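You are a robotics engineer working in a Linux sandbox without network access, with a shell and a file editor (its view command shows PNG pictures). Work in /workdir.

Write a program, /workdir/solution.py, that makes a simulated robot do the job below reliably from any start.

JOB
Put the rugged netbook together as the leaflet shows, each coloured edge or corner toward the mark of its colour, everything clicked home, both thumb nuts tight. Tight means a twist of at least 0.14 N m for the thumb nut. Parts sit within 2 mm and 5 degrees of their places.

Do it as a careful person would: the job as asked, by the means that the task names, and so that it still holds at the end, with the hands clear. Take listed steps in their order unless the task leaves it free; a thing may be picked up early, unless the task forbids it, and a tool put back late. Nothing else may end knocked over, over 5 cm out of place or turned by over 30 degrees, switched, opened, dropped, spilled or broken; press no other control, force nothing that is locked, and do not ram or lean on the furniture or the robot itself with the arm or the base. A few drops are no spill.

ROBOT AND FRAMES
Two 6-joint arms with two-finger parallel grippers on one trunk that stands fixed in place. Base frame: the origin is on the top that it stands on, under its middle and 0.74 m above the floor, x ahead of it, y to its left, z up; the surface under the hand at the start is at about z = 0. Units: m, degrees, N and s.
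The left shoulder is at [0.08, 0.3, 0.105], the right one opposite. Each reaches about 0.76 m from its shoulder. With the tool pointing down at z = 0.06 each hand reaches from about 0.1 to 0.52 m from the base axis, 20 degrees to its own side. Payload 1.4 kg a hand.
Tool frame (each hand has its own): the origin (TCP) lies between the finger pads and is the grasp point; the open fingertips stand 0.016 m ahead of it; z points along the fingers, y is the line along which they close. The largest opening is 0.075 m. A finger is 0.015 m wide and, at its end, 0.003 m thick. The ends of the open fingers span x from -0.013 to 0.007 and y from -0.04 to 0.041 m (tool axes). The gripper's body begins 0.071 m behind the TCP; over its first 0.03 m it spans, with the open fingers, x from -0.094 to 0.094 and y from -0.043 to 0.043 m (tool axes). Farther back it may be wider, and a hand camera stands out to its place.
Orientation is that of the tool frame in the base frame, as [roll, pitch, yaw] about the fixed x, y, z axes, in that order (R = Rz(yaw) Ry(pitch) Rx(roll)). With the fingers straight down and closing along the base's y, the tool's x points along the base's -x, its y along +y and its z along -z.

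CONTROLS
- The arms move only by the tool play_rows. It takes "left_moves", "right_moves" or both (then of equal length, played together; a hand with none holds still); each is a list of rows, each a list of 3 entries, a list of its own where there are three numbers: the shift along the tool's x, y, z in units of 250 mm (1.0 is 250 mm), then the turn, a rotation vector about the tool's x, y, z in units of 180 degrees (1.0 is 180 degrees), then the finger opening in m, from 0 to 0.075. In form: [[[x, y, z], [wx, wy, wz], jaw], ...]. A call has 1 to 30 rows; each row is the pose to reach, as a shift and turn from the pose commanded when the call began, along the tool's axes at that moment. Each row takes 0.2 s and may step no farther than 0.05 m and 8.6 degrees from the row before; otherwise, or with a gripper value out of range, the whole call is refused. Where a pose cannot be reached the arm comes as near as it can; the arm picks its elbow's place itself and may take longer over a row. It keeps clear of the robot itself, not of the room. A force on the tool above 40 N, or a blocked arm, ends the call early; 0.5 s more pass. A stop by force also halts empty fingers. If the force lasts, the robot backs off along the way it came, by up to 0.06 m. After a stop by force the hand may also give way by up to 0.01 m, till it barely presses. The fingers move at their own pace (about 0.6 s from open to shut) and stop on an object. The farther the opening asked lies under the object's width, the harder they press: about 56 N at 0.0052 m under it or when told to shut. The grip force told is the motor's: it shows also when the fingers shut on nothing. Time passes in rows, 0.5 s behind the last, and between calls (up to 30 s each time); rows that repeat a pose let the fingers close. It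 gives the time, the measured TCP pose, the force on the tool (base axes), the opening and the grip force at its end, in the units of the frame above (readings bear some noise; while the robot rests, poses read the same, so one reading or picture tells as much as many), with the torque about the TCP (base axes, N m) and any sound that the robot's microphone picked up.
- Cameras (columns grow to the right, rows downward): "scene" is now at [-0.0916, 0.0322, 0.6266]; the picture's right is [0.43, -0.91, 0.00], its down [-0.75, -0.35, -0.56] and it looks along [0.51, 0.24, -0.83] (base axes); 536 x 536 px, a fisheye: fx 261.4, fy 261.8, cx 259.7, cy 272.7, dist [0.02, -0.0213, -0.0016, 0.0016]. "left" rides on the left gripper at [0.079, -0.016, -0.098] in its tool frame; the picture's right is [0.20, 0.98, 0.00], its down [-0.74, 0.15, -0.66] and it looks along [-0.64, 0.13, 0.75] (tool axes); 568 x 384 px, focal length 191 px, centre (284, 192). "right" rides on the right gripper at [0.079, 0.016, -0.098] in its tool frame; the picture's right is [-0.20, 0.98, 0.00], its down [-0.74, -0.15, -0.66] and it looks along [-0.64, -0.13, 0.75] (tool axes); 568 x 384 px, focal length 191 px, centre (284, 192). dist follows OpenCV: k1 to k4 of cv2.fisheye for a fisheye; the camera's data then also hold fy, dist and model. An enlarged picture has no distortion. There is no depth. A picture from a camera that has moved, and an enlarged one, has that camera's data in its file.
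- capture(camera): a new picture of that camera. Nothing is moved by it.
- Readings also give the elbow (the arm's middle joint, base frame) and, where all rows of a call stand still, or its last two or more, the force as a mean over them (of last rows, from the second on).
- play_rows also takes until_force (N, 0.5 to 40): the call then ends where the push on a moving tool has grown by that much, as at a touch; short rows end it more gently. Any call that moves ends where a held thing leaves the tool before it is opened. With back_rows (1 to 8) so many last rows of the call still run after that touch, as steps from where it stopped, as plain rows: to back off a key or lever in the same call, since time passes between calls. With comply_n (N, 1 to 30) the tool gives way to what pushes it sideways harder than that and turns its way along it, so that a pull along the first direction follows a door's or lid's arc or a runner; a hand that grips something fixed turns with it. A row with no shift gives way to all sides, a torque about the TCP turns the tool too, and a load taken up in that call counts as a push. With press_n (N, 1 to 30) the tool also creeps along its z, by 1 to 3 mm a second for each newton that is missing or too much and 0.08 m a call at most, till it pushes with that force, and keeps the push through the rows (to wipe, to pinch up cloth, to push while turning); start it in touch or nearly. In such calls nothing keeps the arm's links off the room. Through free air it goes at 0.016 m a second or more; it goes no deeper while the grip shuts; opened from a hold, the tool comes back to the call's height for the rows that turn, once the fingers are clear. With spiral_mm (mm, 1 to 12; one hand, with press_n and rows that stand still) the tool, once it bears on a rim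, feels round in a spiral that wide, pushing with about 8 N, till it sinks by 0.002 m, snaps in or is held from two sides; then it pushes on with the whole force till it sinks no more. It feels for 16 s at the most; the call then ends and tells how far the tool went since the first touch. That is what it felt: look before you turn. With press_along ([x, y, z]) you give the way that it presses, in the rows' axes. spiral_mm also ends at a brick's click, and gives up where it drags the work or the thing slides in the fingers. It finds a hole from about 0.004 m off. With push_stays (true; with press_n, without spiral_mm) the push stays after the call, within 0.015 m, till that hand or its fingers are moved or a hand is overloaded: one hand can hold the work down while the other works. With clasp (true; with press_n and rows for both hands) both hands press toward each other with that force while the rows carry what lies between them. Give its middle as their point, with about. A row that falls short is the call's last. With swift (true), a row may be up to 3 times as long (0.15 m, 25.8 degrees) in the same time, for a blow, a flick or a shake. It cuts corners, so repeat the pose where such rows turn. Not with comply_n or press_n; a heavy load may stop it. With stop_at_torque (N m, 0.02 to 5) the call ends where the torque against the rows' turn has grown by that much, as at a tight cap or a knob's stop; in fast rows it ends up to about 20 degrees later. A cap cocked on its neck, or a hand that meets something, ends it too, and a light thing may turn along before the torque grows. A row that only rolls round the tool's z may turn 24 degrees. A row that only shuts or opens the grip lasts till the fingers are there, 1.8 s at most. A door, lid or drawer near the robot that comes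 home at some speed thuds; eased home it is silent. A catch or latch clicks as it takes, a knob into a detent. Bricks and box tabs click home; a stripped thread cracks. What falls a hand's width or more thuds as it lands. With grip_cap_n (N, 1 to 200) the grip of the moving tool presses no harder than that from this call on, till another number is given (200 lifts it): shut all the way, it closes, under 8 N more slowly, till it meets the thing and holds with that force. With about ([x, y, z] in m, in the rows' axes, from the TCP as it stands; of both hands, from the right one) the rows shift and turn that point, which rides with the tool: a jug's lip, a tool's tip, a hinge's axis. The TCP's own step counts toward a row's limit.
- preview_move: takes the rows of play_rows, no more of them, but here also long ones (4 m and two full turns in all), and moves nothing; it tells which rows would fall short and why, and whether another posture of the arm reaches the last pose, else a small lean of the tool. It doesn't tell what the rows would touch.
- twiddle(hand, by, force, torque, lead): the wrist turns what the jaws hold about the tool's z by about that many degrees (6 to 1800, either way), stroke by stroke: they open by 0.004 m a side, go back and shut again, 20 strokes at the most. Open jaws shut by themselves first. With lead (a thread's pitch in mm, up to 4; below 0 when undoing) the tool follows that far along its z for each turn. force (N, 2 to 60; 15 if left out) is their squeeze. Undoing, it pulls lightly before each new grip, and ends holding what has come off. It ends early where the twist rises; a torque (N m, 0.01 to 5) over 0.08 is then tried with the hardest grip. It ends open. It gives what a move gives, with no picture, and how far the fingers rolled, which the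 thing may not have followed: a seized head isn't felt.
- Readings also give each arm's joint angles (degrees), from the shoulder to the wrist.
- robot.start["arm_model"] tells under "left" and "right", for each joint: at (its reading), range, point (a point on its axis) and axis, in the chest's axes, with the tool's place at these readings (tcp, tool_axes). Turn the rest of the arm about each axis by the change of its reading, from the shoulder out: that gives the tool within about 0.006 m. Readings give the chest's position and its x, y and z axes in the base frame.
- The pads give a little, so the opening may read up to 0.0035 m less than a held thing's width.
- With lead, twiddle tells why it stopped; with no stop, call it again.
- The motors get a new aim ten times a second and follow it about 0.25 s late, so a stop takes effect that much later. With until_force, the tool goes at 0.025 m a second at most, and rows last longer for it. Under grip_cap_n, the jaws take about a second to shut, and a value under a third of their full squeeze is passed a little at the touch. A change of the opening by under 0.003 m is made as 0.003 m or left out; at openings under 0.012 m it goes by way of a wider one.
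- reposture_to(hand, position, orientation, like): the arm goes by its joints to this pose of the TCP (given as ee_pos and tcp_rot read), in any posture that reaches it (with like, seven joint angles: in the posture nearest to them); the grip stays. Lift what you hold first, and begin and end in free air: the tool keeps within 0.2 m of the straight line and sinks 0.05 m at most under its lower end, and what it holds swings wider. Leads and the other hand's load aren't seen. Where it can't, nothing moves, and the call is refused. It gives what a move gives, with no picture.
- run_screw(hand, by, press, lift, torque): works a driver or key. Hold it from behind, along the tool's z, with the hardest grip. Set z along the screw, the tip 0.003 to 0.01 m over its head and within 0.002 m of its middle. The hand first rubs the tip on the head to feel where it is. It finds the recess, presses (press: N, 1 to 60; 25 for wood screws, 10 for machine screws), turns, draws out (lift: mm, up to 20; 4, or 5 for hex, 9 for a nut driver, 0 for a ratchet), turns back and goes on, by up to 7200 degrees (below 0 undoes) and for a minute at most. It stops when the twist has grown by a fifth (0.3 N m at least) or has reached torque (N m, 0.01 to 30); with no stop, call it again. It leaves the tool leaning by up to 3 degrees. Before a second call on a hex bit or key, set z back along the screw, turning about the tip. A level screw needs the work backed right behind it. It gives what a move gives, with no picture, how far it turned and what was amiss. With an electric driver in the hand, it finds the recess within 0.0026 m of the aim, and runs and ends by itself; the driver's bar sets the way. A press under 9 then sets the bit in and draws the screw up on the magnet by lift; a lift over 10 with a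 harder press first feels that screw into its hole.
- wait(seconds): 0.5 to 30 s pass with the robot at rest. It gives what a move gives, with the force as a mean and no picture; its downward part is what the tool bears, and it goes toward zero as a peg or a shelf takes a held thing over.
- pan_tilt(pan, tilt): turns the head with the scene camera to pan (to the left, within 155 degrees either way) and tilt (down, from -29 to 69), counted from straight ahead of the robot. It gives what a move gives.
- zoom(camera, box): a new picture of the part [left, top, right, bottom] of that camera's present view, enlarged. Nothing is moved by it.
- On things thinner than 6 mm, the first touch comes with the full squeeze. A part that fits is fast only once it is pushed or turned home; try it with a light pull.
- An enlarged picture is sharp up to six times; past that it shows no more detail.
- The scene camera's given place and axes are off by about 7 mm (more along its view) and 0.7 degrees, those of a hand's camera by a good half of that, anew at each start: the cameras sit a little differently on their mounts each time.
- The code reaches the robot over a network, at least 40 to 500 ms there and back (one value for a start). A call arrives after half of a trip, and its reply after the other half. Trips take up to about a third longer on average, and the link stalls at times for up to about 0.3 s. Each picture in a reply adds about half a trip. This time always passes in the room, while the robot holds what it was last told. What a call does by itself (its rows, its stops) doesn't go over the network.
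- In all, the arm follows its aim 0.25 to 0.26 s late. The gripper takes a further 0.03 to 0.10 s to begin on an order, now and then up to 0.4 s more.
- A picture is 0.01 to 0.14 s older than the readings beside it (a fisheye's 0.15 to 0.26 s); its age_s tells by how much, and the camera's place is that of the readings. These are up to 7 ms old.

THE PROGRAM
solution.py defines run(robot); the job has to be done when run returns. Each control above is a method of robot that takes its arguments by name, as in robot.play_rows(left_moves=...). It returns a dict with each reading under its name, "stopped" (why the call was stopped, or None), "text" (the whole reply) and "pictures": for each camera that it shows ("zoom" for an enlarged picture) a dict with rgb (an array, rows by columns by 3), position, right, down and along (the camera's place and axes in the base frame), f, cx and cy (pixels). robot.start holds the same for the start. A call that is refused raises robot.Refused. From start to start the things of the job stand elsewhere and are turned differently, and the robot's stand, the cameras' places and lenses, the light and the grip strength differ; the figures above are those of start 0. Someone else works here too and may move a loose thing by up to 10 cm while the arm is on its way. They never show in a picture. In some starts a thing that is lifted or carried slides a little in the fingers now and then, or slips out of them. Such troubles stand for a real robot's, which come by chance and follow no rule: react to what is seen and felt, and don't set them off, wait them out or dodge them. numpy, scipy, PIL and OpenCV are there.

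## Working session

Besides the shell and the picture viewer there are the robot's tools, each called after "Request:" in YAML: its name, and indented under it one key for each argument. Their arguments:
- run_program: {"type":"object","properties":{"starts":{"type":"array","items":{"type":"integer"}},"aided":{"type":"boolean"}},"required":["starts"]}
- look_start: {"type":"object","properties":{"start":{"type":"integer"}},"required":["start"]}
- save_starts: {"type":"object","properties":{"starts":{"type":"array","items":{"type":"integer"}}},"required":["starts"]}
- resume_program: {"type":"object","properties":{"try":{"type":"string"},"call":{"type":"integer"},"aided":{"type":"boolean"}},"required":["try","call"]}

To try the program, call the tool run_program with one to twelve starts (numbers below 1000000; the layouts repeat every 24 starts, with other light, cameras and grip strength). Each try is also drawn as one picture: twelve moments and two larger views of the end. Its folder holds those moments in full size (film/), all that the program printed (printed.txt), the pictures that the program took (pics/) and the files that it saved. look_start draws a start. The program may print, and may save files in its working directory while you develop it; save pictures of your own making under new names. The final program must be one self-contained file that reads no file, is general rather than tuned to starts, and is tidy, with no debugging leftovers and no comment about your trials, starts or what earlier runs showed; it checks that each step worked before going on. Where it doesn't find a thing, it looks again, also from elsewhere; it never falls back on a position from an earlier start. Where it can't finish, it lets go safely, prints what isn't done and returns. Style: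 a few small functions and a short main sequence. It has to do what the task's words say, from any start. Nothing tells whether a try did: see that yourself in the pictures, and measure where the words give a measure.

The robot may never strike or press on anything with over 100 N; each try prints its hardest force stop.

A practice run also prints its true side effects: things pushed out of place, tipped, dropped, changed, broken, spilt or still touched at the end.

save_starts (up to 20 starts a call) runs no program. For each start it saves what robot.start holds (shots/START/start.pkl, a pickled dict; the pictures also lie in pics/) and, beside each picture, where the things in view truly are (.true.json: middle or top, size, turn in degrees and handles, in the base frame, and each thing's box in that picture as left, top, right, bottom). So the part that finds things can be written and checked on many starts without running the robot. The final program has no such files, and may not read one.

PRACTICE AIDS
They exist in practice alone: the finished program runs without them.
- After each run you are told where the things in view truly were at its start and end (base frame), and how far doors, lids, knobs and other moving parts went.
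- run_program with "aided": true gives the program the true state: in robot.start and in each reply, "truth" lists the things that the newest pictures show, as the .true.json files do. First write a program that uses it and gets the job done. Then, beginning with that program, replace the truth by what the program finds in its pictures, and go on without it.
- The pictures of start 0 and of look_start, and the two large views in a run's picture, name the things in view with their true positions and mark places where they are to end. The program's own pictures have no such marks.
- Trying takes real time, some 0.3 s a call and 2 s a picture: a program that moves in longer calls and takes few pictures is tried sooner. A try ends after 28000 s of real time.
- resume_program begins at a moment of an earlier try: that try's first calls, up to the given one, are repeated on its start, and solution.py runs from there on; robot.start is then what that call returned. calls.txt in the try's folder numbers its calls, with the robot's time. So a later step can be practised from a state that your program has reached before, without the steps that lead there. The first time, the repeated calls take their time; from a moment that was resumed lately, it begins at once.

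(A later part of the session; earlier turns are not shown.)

```bash
cd /workdir; wc -l dev/*.py; ls runs | tail -20
```

```text
    27 dev/an008.py
    23 dev/an009a.py
    37 dev/an009b.py
    19 dev/an009c.py
    22 dev/an010.py
    10 dev/an010b.py
    32 dev/an012.py
    18 dev/an012b.py
    15 dev/an015.py
     7 dev/an016.py
    13 dev/an_k.py
   236 dev/arm.py
    47 dev/bot0.py
    60 dev/calib.py
    19 dev/devlog.py
    34 dev/exp1.py
    53 dev/exp2.py
    56 dev/exp3.py
    19 dev/exp4.py
    79 dev/exp5.py
    22 dev/fing0.py
    29 dev/fing1.py
    23 dev/fing2.py
    24 dev/fing3.py
    27 dev/fit_chassis.py
    26 dev/fit_chassis2.py
    31 dev/fit_chassis3.py
    21 dev/fit_chassis4.py
    21 dev/fit_cover.py
    30 dev/fit_parts.py
    34 dev/fit_parts2.py
    28 dev/fit_parts3.py
    39 dev/gather1.py
    33 dev/kin.py
    18 dev/mont.py
    87 dev/plan.py
    44 dev/sfm.py
    92 dev/shapes.py
    75 dev/shapes_old.py
    20 dev/stitch.py
    13 dev/t_chain.py
    14 dev/t_fing.py
    14 dev/t_net.py
    11 dev/t_ov.py
    18 dev/t_plan.py
    14 dev/t_top.py
    16 dev/t_trav.py
    63 dev/tools.py
    17 dev/truth.py
   341 dev/vis.py
   235 dev/work.py
  2306 total
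010_start3
011_start0
011_start4
011_start6
011_start7
012_start6
013_start3
014_start3
015_start1
015_start18
015_start3
015_start5
016_start1
016_start2
016_start3
016_start4
017_start0
017_start1
017_start18
017_start8
```

```bash
cd /workdir; cat dev/vis.py dev/shapes.py
```

```text
from collections import namedtuple
from functools import lru_cache
from itertools import accumulate, product

import cv2
import numpy as np
from scipy.spatial.transform import Rotation

MM = 0.001
UP = np.array([0.0, 0.0, 1.0])


# ---------------------------------------------------------------- poses (4 x 4 matrices)

def turn(vector):
    return cv2.Rodrigues(np.asarray(vector, float))[0]


def turn_of(matrix):
    return Rotation.from_matrix(matrix[:3, :3]).as_rotvec()


def pose(place=(0, 0, 0), rotation=np.eye(3)):
    result = np.eye(4)
    result[:3, :3], result[:3, 3] = rotation, place
    return result


def flat(x=0.0, y=0.0, z=0.0, yaw=0.0):
    return pose((x, y, z), turn(UP * np.radians(yaw)))


def inv(p):
    return pose(-p[:3, :3].T @ p[:3, 3], p[:3, :3].T)


def apply(p, points):
    return np.asarray(points) @ p[:3, :3].T + p[:3, 3]


def nudge(p, step):
    """The pose moved by a shift and a turn along its own axes."""
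    return p @ pose(step[:3], turn(step[3:]))


def between(a, b):
    """The step that nudges pose a to pose b."""
    d = inv(a) @ b
    return np.r_[d[:3, 3], turn_of(d)]


def yaw_of(p):
    return np.degrees(np.arctan2(p[1, 0], p[0, 0]))


def unit(v):
    return v / (np.linalg.norm(v, axis=-1, keepdims=True) + 1e-12)


def spread(mm, degrees):
    """Standard deviations of a pose along and about its own axes."""
    return np.r_[np.broadcast_to(mm, 3) * MM, np.radians(np.broadcast_to(degrees, 3))]


# ---------------------------------------------------------------- shapes made of convex blocks (given in mm)

def block(lower, upper, low, high, colour, traced=True):
    """A convex block between two level polygons. The edges of traced blocks are looked for in pictures."""
    rings = [np.c_[np.array(ring, float), np.full(len(ring), z)] * MM for ring, z in ((lower, low), (upper, high))]
    return *rings, np.array(colour, float), traced


def prism(corners, low, high, colour, traced=True):
    return block(corners, corners, low, high, colour, traced)


def oblong(x0, x1, y0, y1):
    return np.array([[x0, y0], [x1, y0], [x1, y1], [x0, y1]])


def slab(x0, x1, y0, y1, low, high, colour, traced=True):
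    return prism(oblong(x0, x1, y0, y1), low, high, colour, traced)


def box(x, y, width, depth, low, high, colour, traced=True):
    return slab(x - width / 2, x + width / 2, y - depth / 2, y + depth / 2, low, high, colour, traced)


def disc(x, y, width, low, high, colour, traced=True, depth=None):
    angles = np.arange(20) * np.pi / 10
    radii = np.array([width, depth or width]) / 2 * 1.008
    return prism(np.c_[np.cos(angles), np.sin(angles)] * radii + [x, y], low, high, colour, traced)


class Shape:
    """Convex blocks, kept as bounding planes and as points along their edges."""

    def __init__(self, blocks, spacing=1.5 * MM):
        self.blocks = blocks
        planes, colours, edges, self.first = [], [], [], []
        for lower, upper, colour, traced in blocks:
            low, high = lower[0, 2], upper[0, 2]
            along_lower, along_upper = np.roll(lower, -1, 0) - lower, np.roll(upper, -1, 0) - upper
            out = unit(np.cross(along_lower, upper - lower))
            self.first.append(len(planes))
            planes += [[0, 0, 1, high], [0, 0, -1, -low], *np.c_[out, (out * lower).sum(1)]]
            colours += [colour] + [0.6 * colour] * (len(lower) + 1)
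            for i in range(len(lower) if traced else 0):
                lines = [(upper[i], along_upper[i], UP, out[i], 0)]
                if high - low > 0.6 * MM:
                    lines += [(lower[i], along_lower[i], -UP, out[i], 0),
                              (lower[i], upper[i] - lower[i], out[i - 1], out[i], len(lower) > 8)]
                for origin, run, one, other, smooth in lines:
                    count = max(1, int(np.linalg.norm(run) / spacing))
                    points = origin + np.arange(1, count + 1)[:, None] / (count + 1) * run
                    edges.append(np.c_[points, np.tile([*unit(run), *one, *other, smooth], (count, 1))])
        self.planes, self.colours = np.array(planes, np.float32), np.array(colours)
        self.owner = np.searchsorted(self.first, np.arange(len(planes)), 'right') - 1
        self.edges = np.concatenate([np.zeros((0, 13)), *edges])
        self.corners = np.concatenate([ring for b in blocks for ring in b[:2]])

    def cast(self, eye, rays):
        """How far each ray runs to the shape, and the colour that it meets."""
        facing = rays.astype(np.float32) @ self.planes[:, :3].T
        facing[facing == 0] = 1e-9
        reach = (self.planes[:, 3] - self.planes[:, :3] @ eye.astype(np.float32)) / facing
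        entries = np.where(facing < 0, reach, -np.inf)
        enter = np.maximum.reduceat(entries, self.first, axis=1)
        leave = np.minimum.reduceat(np.where(facing > 0, reach, np.inf), self.first, axis=1)
        enter[(enter > leave) | (enter < 0)] = np.inf
        nearest = enter.argmin(1)
        face = np.where(self.owner == nearest[:, None], entries, -np.inf).argmax(1)
        return enter.min(1), self.colours[face]

    def gap(self, points):
        """About how far the nearest of the points lies from the shape; below zero inside it."""
        beyond = points.astype(np.float32) @ self.planes[:, :3].T - self.planes[:, 3]
        return np.maximum.reduceat(beyond, self.first, axis=1).min()


# ---------------------------------------------------------------- fitting a shape to pictures

class View:
    """One picture without distortion. Points are given in the camera's frame."""

    def __init__(self, picture):
        self.f, self.centre = picture['f'], np.array([picture['cx'], picture['cy']]) - 0.5
        self.rgb = cv2.GaussianBlur(picture['rgb'].astype(np.float32), (0, 0), 0.6)
        self.size = np.array(self.rgb.shape[1::-1])
        axes = np.array([picture['right'], picture['down'], picture['along']]).T
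        self.told = pose(picture['position'], Rotation.from_matrix(axes).as_matrix())

    def pixels(self, points):
        return self.f * points[..., :2] / np.maximum(points[..., 2:], 1e-3) + self.centre

    def rays(self, pixels):
        return np.c_[(pixels - self.centre) / self.f, np.ones(len(pixels))]

    def holds(self, pixels, margin=2):
        return ((pixels > margin) & (pixels < self.size - 1 - margin)).all(-1)

    def colours(self, pixels):
        grid = pixels.reshape(len(pixels), -1, 2).astype(np.float32)
        found = cv2.remap(self.rgb, grid, None, cv2.INTER_LINEAR, borderMode=cv2.BORDER_REPLICATE)
        return found.reshape(*pixels.shape[:-1], 3)


def trace(scene, rays, backdrop):
    """Depth and colour along camera rays; scene lists (shape, pose in the camera's frame)."""
    depth, colour = np.full(len(rays), np.inf), np.tile(np.array(backdrop, float), (len(rays), 1))
    for shape, place in scene:
        reach, met = shape.cast(inv(place)[:3, 3], rays @ place[:3, :3])
        nearer = reach < depth
        depth[nearer], colour[nearer] = reach[nearer], met[nearer]
    return depth, colour


def expected_edges(view, shape, place, others, backdrop, most=700):
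    """The edge points that the view should show: their indices, normals and changes of colour."""
    edges = shape.edges
    sight = inv(place)[:3, 3] - edges[:, :3]
    one, other = (sight * edges[:, 6:9]).sum(1) > 0, (sight * edges[:, 9:12]).sum(1) > 0
    points = apply(place, edges[:, :3])
    pixels = view.pixels(points)
    index = np.flatnonzero(np.where(edges[:, 12] > 0, one != other, one | other) & view.holds(pixels, 4))
    index = np.random.default_rng(0).permutation(index)[:3 * most]
    points, pixels = points[index], pixels[index]
    ahead = view.pixels(points + 1e-4 * edges[index, 3:6] @ place[:3, :3].T)
    normals = unit(ahead - pixels)[:, ::-1] * [1, -1]
    rays = view.rays(np.r_[pixels, pixels + 1.2 * normals, pixels - 1.2 * normals])
    depth, colour = trace([(shape, place), *others], rays, backdrop)
    depth, colour = depth.reshape(3, -1), colour.reshape(3, -1, 3)
    change = colour[1] - colour[2]
    known = ~np.isnan(change[:, 0])
    shown = (depth[0] > points[:, 2] - 0.4 * MM) & (depth[1:].min(0) > points[:, 2] - 6 * MM)
    keep = np.flatnonzero(shown & (~known | (np.linalg.norm(change, axis=1) > 14)))[:most]
    return index[keep], normals[keep], change[keep]


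def edge_strength(view, pixels, normals, change, reach):
    """How well the picture shows each expected edge, at half-pixel steps along its normal."""
    steps = np.arange(-2 * reach - 2, 2 * reach + 3) / 2
    line = pixels[:, None] + steps[:, None] * normals[:, None]
    side = (normals[:, ::-1] * [1.2, -1.2])[:, None]
    profile = view.colours(line - side) + view.colours(line) + view.colours(line + side)
    slope = (profile[:, 4:] - profile[:, :-4]) / 3
    size = np.linalg.norm(slope, axis=2)
    agree = np.maximum((slope * unit(np.nan_to_num(change))[:, None]).sum(2), 0)
    return steps[2:-2], np.where(np.isnan(change[:, :1]), size, agree ** 2 / (size + 1e-6))


def edge_candidates(view, pixels, normals, change, reach, count=3):
    """Offsets along the normals of the clearest edges, and a weight for each."""
    steps, strength = edge_strength(view, pixels, normals, change, reach)
    before, here, after = strength[:, :-2], strength[:, 1:-1], strength[:, 2:]
    peaks = np.where((here >= before) & (here > after) & (here > 4), here, 0)
    offsets = steps[1:-1] + 0.25 * (before - after) / np.minimum(before - 2 * here + after, -1e-6)
    best = np.argsort(-peaks, 1)[:, :count]
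    peaks, offsets = np.take_along_axis(peaks, best, 1), np.take_along_axis(offsets, best, 1)
    weights = peaks / (peaks + 15) * peaks / (peaks[:, :1] + 1e-6)
    return np.where(peaks > 0, offsets, 0), weights


def edge_slopes(view, place, points, normals):
    """How each edge point moves along its normal, in pixels, when the pose is nudged."""
    seen = apply(place, points)
    slope = np.c_[normals, -(normals * seen[:, :2]).sum(1) / seen[:, 2]] * view.f / seen[:, 2:]
    slope = slope @ place[:3, :3]
    return np.c_[slope, np.cross(points, slope)]


def fit(views, shape, guess, doubt, others=(), backdrop=(np.nan,) * 3, reaches=(4, 2, 1), start=None):
    """Fits the shape's pose in the camera's frame to its edges in the views.

    doubt gives the standard deviations of the guess, reaches how far to look in each round (mm).
    Returns the pose, the share of the expected edges that were found and the pose's covariance.
    """
    place, prior = guess if start is None else start, np.diag(doubt ** -2.0)
    share, information = 0.0, prior
    for reach in reaches:
        found = []
        for view in views:
            index, normals, change = expected_edges(view, shape, place, others, backdrop)
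            if len(index) < 5:
                continue
            points = shape.edges[index, :3]
            seen = apply(place, points)
            span = max(2, int(round(reach * MM * view.f / np.median(seen[:, 2]))))
            offsets, weights = edge_candidates(view, view.pixels(seen), normals, change, span)
            found.append((edge_slopes(view, place, points, normals), offsets, weights, np.full(len(index), span)))
        if not found:
            return place, 0.0, np.diag(doubt ** 2)
        slopes, offsets, weights, spans = map(np.concatenate, zip(*found))
        step, back = np.zeros(6), between(place, guess)
        for width in np.geomspace(0.6, 0.15, 8):
            misses = offsets - (slopes @ step)[:, None]
            scale = np.maximum(width * spans, 0.8)[:, None]
            belief = weights / (1 + (misses / scale) ** 2) ** 2
            pick = belief.argmax(1)[:, None]
            weight = np.take_along_axis(belief, pick, 1)[:, 0] / (4 * scale[:, 0] ** 2)
            information = prior + (slopes.T * weight) @ slopes
            target = np.take_along_axis(offsets, pick, 1)[:, 0]
            step = np.linalg.solve(information, prior @ back + slopes.T @ (weight * target))
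        place = nudge(place, step)
        share = np.mean(((np.abs(misses) < 1.3) & (weights > 0.1)).any(1))
    return place, share, np.linalg.inv(information)


# ---------------------------------------------------------------- searching for a shape on the bench

BLUE, PINK = (68, 95, 122), (160, 115, 121)


def tones(rgb):
    """Two measures of hue and one of brightness, all zero for the blue bench mat."""
    red, green, blue = np.moveaxis(np.log((np.asarray(rgb, np.float32) + 8) / (np.array(BLUE, np.float32) + 8)), -1, 0)
    return np.stack([red - green, blue - green, 0.1 * (red + 2 * green + blue)], -1)


def contrast(rgb, valid):
    """How each pixel differs from the mat that it lies on, be it the blue or the pink one."""
    found = tones(rgb)
    blue = valid & (np.linalg.norm(found[..., :2], axis=-1) < 0.16)
    pink = valid & (np.linalg.norm((found - tones(PINK))[..., :2], axis=-1) < 0.13)
    if blue.sum() > 0.3 * pink.sum() and blue.any():
        found -= np.median(found[blue], 0)
    elif pink.any():
        found -= np.median(found[pink], 0) - tones(PINK)
    found *= 1 - np.exp(-(np.linalg.norm((found - tones(PINK))[..., :2], axis=-1, keepdims=True) / 0.14) ** 4)
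    return found * valid[..., None]


def plane_grid(place, half, step, height):
    """A grid of points at the given height over a pose; rows run along its y, columns along its x."""
    count = np.ceil(np.broadcast_to(half, 2) / step).astype(int)
    x, y = np.meshgrid(np.arange(-count[0], count[0] + 1) * step, np.arange(-count[1], count[1] + 1) * step)
    return apply(place, np.stack([x, y, np.full(x.shape, height)], -1))


def rectify(views, grid, others=()):
    """The contrast that the views show at the grid's points, and where they show it."""
    rgb, valid = np.zeros(grid.shape, np.float32), np.zeros(grid.shape[:2], bool)
    found = rgb.copy()
    for view in views:
        pixels = view.pixels(grid)
        shown = view.holds(pixels) & (grid[..., 2] > 0.01)
        if others:
            sparse = grid[::3, ::3]
            clear = trace(others, sparse.reshape(-1, 3), BLUE)[0].reshape(sparse.shape[:2]) > 1
            shown &= cv2.resize(cv2.erode(clear.astype(np.uint8), None), shown.shape[::-1]) > 0
        found[shown], valid = contrast(view.colours(pixels), shown)[shown], valid | shown
    return found, valid


def likeness(found, valid, shape, place, grid, margin):
    """For each shift over the rectified picture: how much it looks like the shape does from the camera."""
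    depth, colour = trace([(shape, place)], grid.reshape(-1, 3), BLUE)
    body = np.isfinite(depth).reshape(grid.shape[:2]).astype(np.uint8)
    mask = cv2.dilate(body, cv2.getStructuringElement(cv2.MORPH_ELLIPSE, (2 * margin + 1,) * 2)).astype(np.float32)
    wanted = cv2.GaussianBlur(tones(colour).reshape(grid.shape), (0, 0), 0.7) * mask[..., None]
    power = (wanted ** 2).sum(2)
    seen = cv2.matchTemplate(valid.astype(np.float32), power, cv2.TM_CCORR)
    energy = cv2.matchTemplate((found ** 2).sum(2), mask, cv2.TM_CCORR)
    agreement = cv2.matchTemplate(found, wanted, cv2.TM_CCORR)
    return 2 * agreement / (energy + seen + 0.25 * (power.sum() - seen) + 1e-6)


def search(views, shape, guess, radius, yaws, others=()):
    """The best of the shape's poses that lie level with the guess, within radius of it: (likeness, pose)."""
    extent = np.linalg.norm(shape.corners[:, :2], axis=1).max()
    step, top = max(extent / 40, 0.5 * MM, radius / 120), shape.corners[:, 2].max()
    margin = int(round(3 * MM / step)) + 1
    grid = plane_grid(guess, extent + 0.7 * top + margin * step, step, top)
    found, valid = rectify(views, plane_grid(guess, (len(grid) // 2 + int(radius / step) - 0.1) * step, step, top), others)
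    best = -1.0, guess
    for yaw in yaws:
        scores = likeness(found, valid, shape, guess @ flat(yaw=yaw), grid, margin)
        row, column = np.unravel_index(scores.argmax(), scores.shape)
        if scores[row, column] > best[0]:
            best = scores[row, column], guess @ flat((column - len(scores) // 2) * step, (row - len(scores) // 2) * step, 0, yaw)
    return best
from vis import *


# ---------------------------------------------------------------- the netbook and its parts
# The netbook's frame lies on the middle of the mainboard, with y toward the battery bay. Each part's frame lies
# under its middle (the heat sink's under its plate), turned as the part sits in the netbook.

BOARD, GREEN, DARK, BLACK, GREY = (25, 85, 45), (40, 90, 55), (40, 40, 42), (15, 15, 15), (76, 77, 81)
WHITE, CREAM, STEEL, COPPER, TAN = (190, 190, 188), (160, 157, 145), (130, 130, 130), (150, 85, 40), (160, 135, 85)
YELLOW, ORANGE, RED, NAVY, PURPLE = (175, 145, 35), (195, 95, 25), (160, 30, 35), (35, 62, 115), (62, 40, 95)
RIM, FLOOR = 14.8, -20.6
BOARD_HEIGHT = 23.5 * MM
STUDS = [(36, 68.5), (36, -68.5)]
PEGS = [(-137, -66.5), (-137, 117.4), (137, -66.5), (137, 117.4)]


def holes(places, width, top, colour=BLACK):
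    return [disc(x, y, width, top, top + 0.05, colour) for x, y in places]


def brackets(x, y, width, depth, leg):
    """The four corner brackets round a seat."""
    corners = [(x + i * (width / 2 + 3), y + j * (depth / 2 + 3), i, j) for i, j in product((1, -1), repeat=2)]
    return [slab(*sorted([u, u - i * a]), *sorted([v, v - j * b]), 0, 4.7, DARK, False)
            for u, v, i, j in corners for a, b in ((leg + 2.5, 2.5), (2.5, leg + 2.5))]


def pins(x, y, dx, dy, top):
    return [box(x + k * dx, y + k * dy, 2.6, 2.6, 0, top, STEEL, False) for k in (1, -1)]


NETBOOK = Shape([
    slab(-127, 127, -80, 80, FLOOR, 0, BOARD, False), slab(-103.5, 103.5, 83.25, 132.65, FLOOR, -3, GREY),
    slab(-149.4, -122.2, -82.4, 132.65, FLOOR, RIM, GREY), slab(122.2, 149.4, -82.4, 132.65, FLOOR, RIM, GREY),
    slab(-122.2, 122.2, -82.4, -77.65, FLOOR, RIM, GREY), slab(-122.2, 122.2, 77.6, 83.25, FLOOR, RIM, GREY),
    slab(-122.2, -103.5, 83.25, 132.65, FLOOR, RIM, GREY), slab(103.5, 122.2, 83.25, 132.65, FLOOR, RIM, GREY),
    slab(126, 146.15, -4.6, 55.65, RIM, RIM + 0.15, WHITE), slab(46.85, 79.05, 78.55, 83.75, RIM, RIM + 0.3, ORANGE),
    box(-16.05, 45.5, 32.9, 32.9, 0, 2, TAN), prism([[-45.15, 63.3], [-33.75, 74.65], [-45.15, 74.65]], 0, 0.2, WHITE),
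    box(80, 50.55, 34.15, 5, 0, 0.55, ORANGE), box(105.55, 65.5, 6, 10, 0, 0.55, RED), disc(33, 38.5, 16, 0, 2.45, DARK),
    box(-4.05, 11.7, 56, 4, 0, 2, YELLOW), box(-4.05, -1.45, 60, 22.2, 0, 1.95, DARK),
    box(-4.05, -32.35, 56, 4, 0, 2, YELLOW), box(-4.05, -45.5, 60, 22.2, 0, 1.95, DARK),
    box(-80.1, -13.95, 20, 4, 0, 2, YELLOW), box(-80.1, -26.5, 23.9, 21.1, 0, 1.95, DARK),
    *[box(x, y, side, side, 0, 0.9, DARK)
      for x, y, side in [(-95, 65.5, 9.9), (60, 61.5, 8.9), (-50.1, -22.5, 7.9), (42, -14.5, 11.9)]],
    *[disc(x, y, 12, 0, 15, GREY) for x, y in STUDS], *[disc(x, y, 5, 15, 25, (160,) * 3) for x, y in STUDS],
    *[disc(x, y, 6.85, RIM, 18.4, (55,) * 3) for x, y in PEGS],
    *brackets(-16.05, 45.5, 35, 35, 4.1), *brackets(-4.05, -1.5, 67.6, 30, 5), *brackets(-4.05, -45.5, 67.6, 30, 5),
    *brackets(-80.1, -26.5, 30, 26.8, 4), *brackets(80, 9.5, 54, 78.5, 9.8), *brackets(92, 65.5, 14, 16, 2.5),
    *pins(-77.9, 19.5, 21, 21, 7), *pins(-16.05, 45.5, 24, 14, 14.4), *pins(-78, -55.5, 24, 0, 8),
    *pins(78, -55.5, 24, 0, 8)], 2 * MM)

SHAPES = {
    'fan': Shape([box(0, 0, 50, 50, 0, 10.7, DARK), disc(0, 0, 18.2, 10.7, 11, STEEL),
                  *holes([(21, 21), (-21, -21)], 4.2, 10.7)], MM),
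    'processor': Shape([box(0, 0, 35, 35, 0, 1.8, GREEN), box(0, 0, 24, 24, 1.8, 3, STEEL),
                        prism([[-17.1, 7.3], [-7.3, 17.1], [-17.1, 17.1]], 1.8, 1.95, WHITE)], MM),
    'heat sink': Shape([box(0, 0, 60.4, 40.2, 0, 3, COPPER), *holes([(24, 14), (-24, -14)], 3.8, 3),
                        slab(-5, 15, -3.8, 3.8, 3, 6, COPPER, False), slab(-102.7, -24, 8.3, 15.85, 3, 6, COPPER),
                        slab(-102.7, -95.2, -3.5, 8.3, 3, 6, COPPER), slab(-102.8, -89.9, -50, -3.5, -2.3, 8, COPPER)]),
    'clip': Shape([box(0, 0, 65.8, 10.8, 0, 2.5, BLUE, False), box(0, 0, 65.8, 10.8, 2.5, 2.6, STEEL),
                   *holes([(27.8, 0), (-27.8, 0)], 3.9, 2.6, BLUE)], MM),
    'coin cell': Shape([disc(0, 0, 20, 0, 3.1, BLUE, False), disc(0, 0, 20, 3.1, 3.2, STEEL)], MM),
    'wireless card': Shape([box(0, 0, 30, 26.9, 0, 1.3, PURPLE), slab(-13.1, 13.1, 9.1, 13.4, 1.3, 1.45, YELLOW),
                            box(0, -2, 24, 18, 1.3, 3.2, STEEL), box(0, -2, 20.1, 13.1, 3.2, 3.3, WHITE)], MM),
    'memory': Shape([box(0, 0, 67.8, 29.9, 0, 1.4, NAVY), slab(-31.3, 31.3, 11.05, 14.85, 1.4, 1.55, YELLOW),
                     *[box(x, -1.7, 11.1, 14.1, 1.4, 2.8, DARK) for x in (-22.2, -8.05, 8.05, 22.2)],
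                     box(-15.1, -1.7, 24.3, 10.3, 2.8, 2.9, WHITE)], MM),
    'speaker': Shape([box(0, 0, 56, 15.8, 0, 12, DARK), disc(0, 0, 29, 12, 12.2, STEEL, depth=11.2),
                      *holes([(24, 0), (-24, 0)], 4.1, 12)], MM),
    'inlet': Shape([box(0, 0, 13.8, 16, 0, 12, CREAM), slab(2.75, 6.85, -7.3, 7.3, 12, 12.1, RED)], 0.7 * MM),
    'disk': Shape([box(0, 0, 54, 78.3, 0, 8.4, BLUE, False), box(0, 0, 54, 78.3, 8.4, 8.5, STEEL),
                   slab(-22.1, 22.1, -28.4, 11.8, 8.5, 8.6, WHITE), slab(-20, 20, 36.15, 39, 8.5, 8.8, ORANGE)]),
    'cover': Shape([box(0, 0, 250, 164.2, 0, 2, GREY), box(0, 0, 129, 13, 2, 12, GREY, False),
                    slab(-78.4, -22, -58.2, -31.9, 2, 2.1, WHITE), *holes(STUDS, 6.5, 2, BLUE),
                    *[box(-80.2, 29 + 5 * k, 40, 2.2, 2, 2.1, DARK, abs(k) == 3) for k in range(-3, 4)]], 2 * MM),
    'nut': Shape([disc(0, 0, 19.9, 0, 9, BLUE, False), disc(0, 0, 19.9, 9, 9.1, STEEL),
                  *holes([(0, 0)], 5.65, 9.1, (40, 55, 70))], MM),
    'battery': Shape([box(0, 0, 206, 47.4, 0, 20, DARK), slab(-81, -20.7, -12.8, -4.9, 20, 20.1, WHITE),
                      slab(47.5, 80.9, -24, -21.2, 1, 20.3, ORANGE)], 2 * MM),
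    'foot': Shape([disc(0, 0, 18, 0, 11.5, ORANGE), disc(0, 0, 15, 11.5, 13, ORANGE, False)], MM),
}


@lru_cache(200)
def fingers(width):
    """Both fingers in the hand's frame at this opening (m)."""
    levels = [(0, 6, -0.15, 2.93), (26.3, 29.3, 0.75, 7.54), (66, 64.2, 3.34, 24.3)]
    blocks = []
    for side in (1, -1):
        rings = [oblong(-6, back, *sorted(side * (width / MM / 2 + np.array(faces)))) for _, back, *faces in levels]
        blocks += [block(rings[k], rings[k + 1], levels[k][0], levels[k + 1][0], (60, 60, 60)) for k in (0, 1)]
    return Shape(blocks, MM)
```

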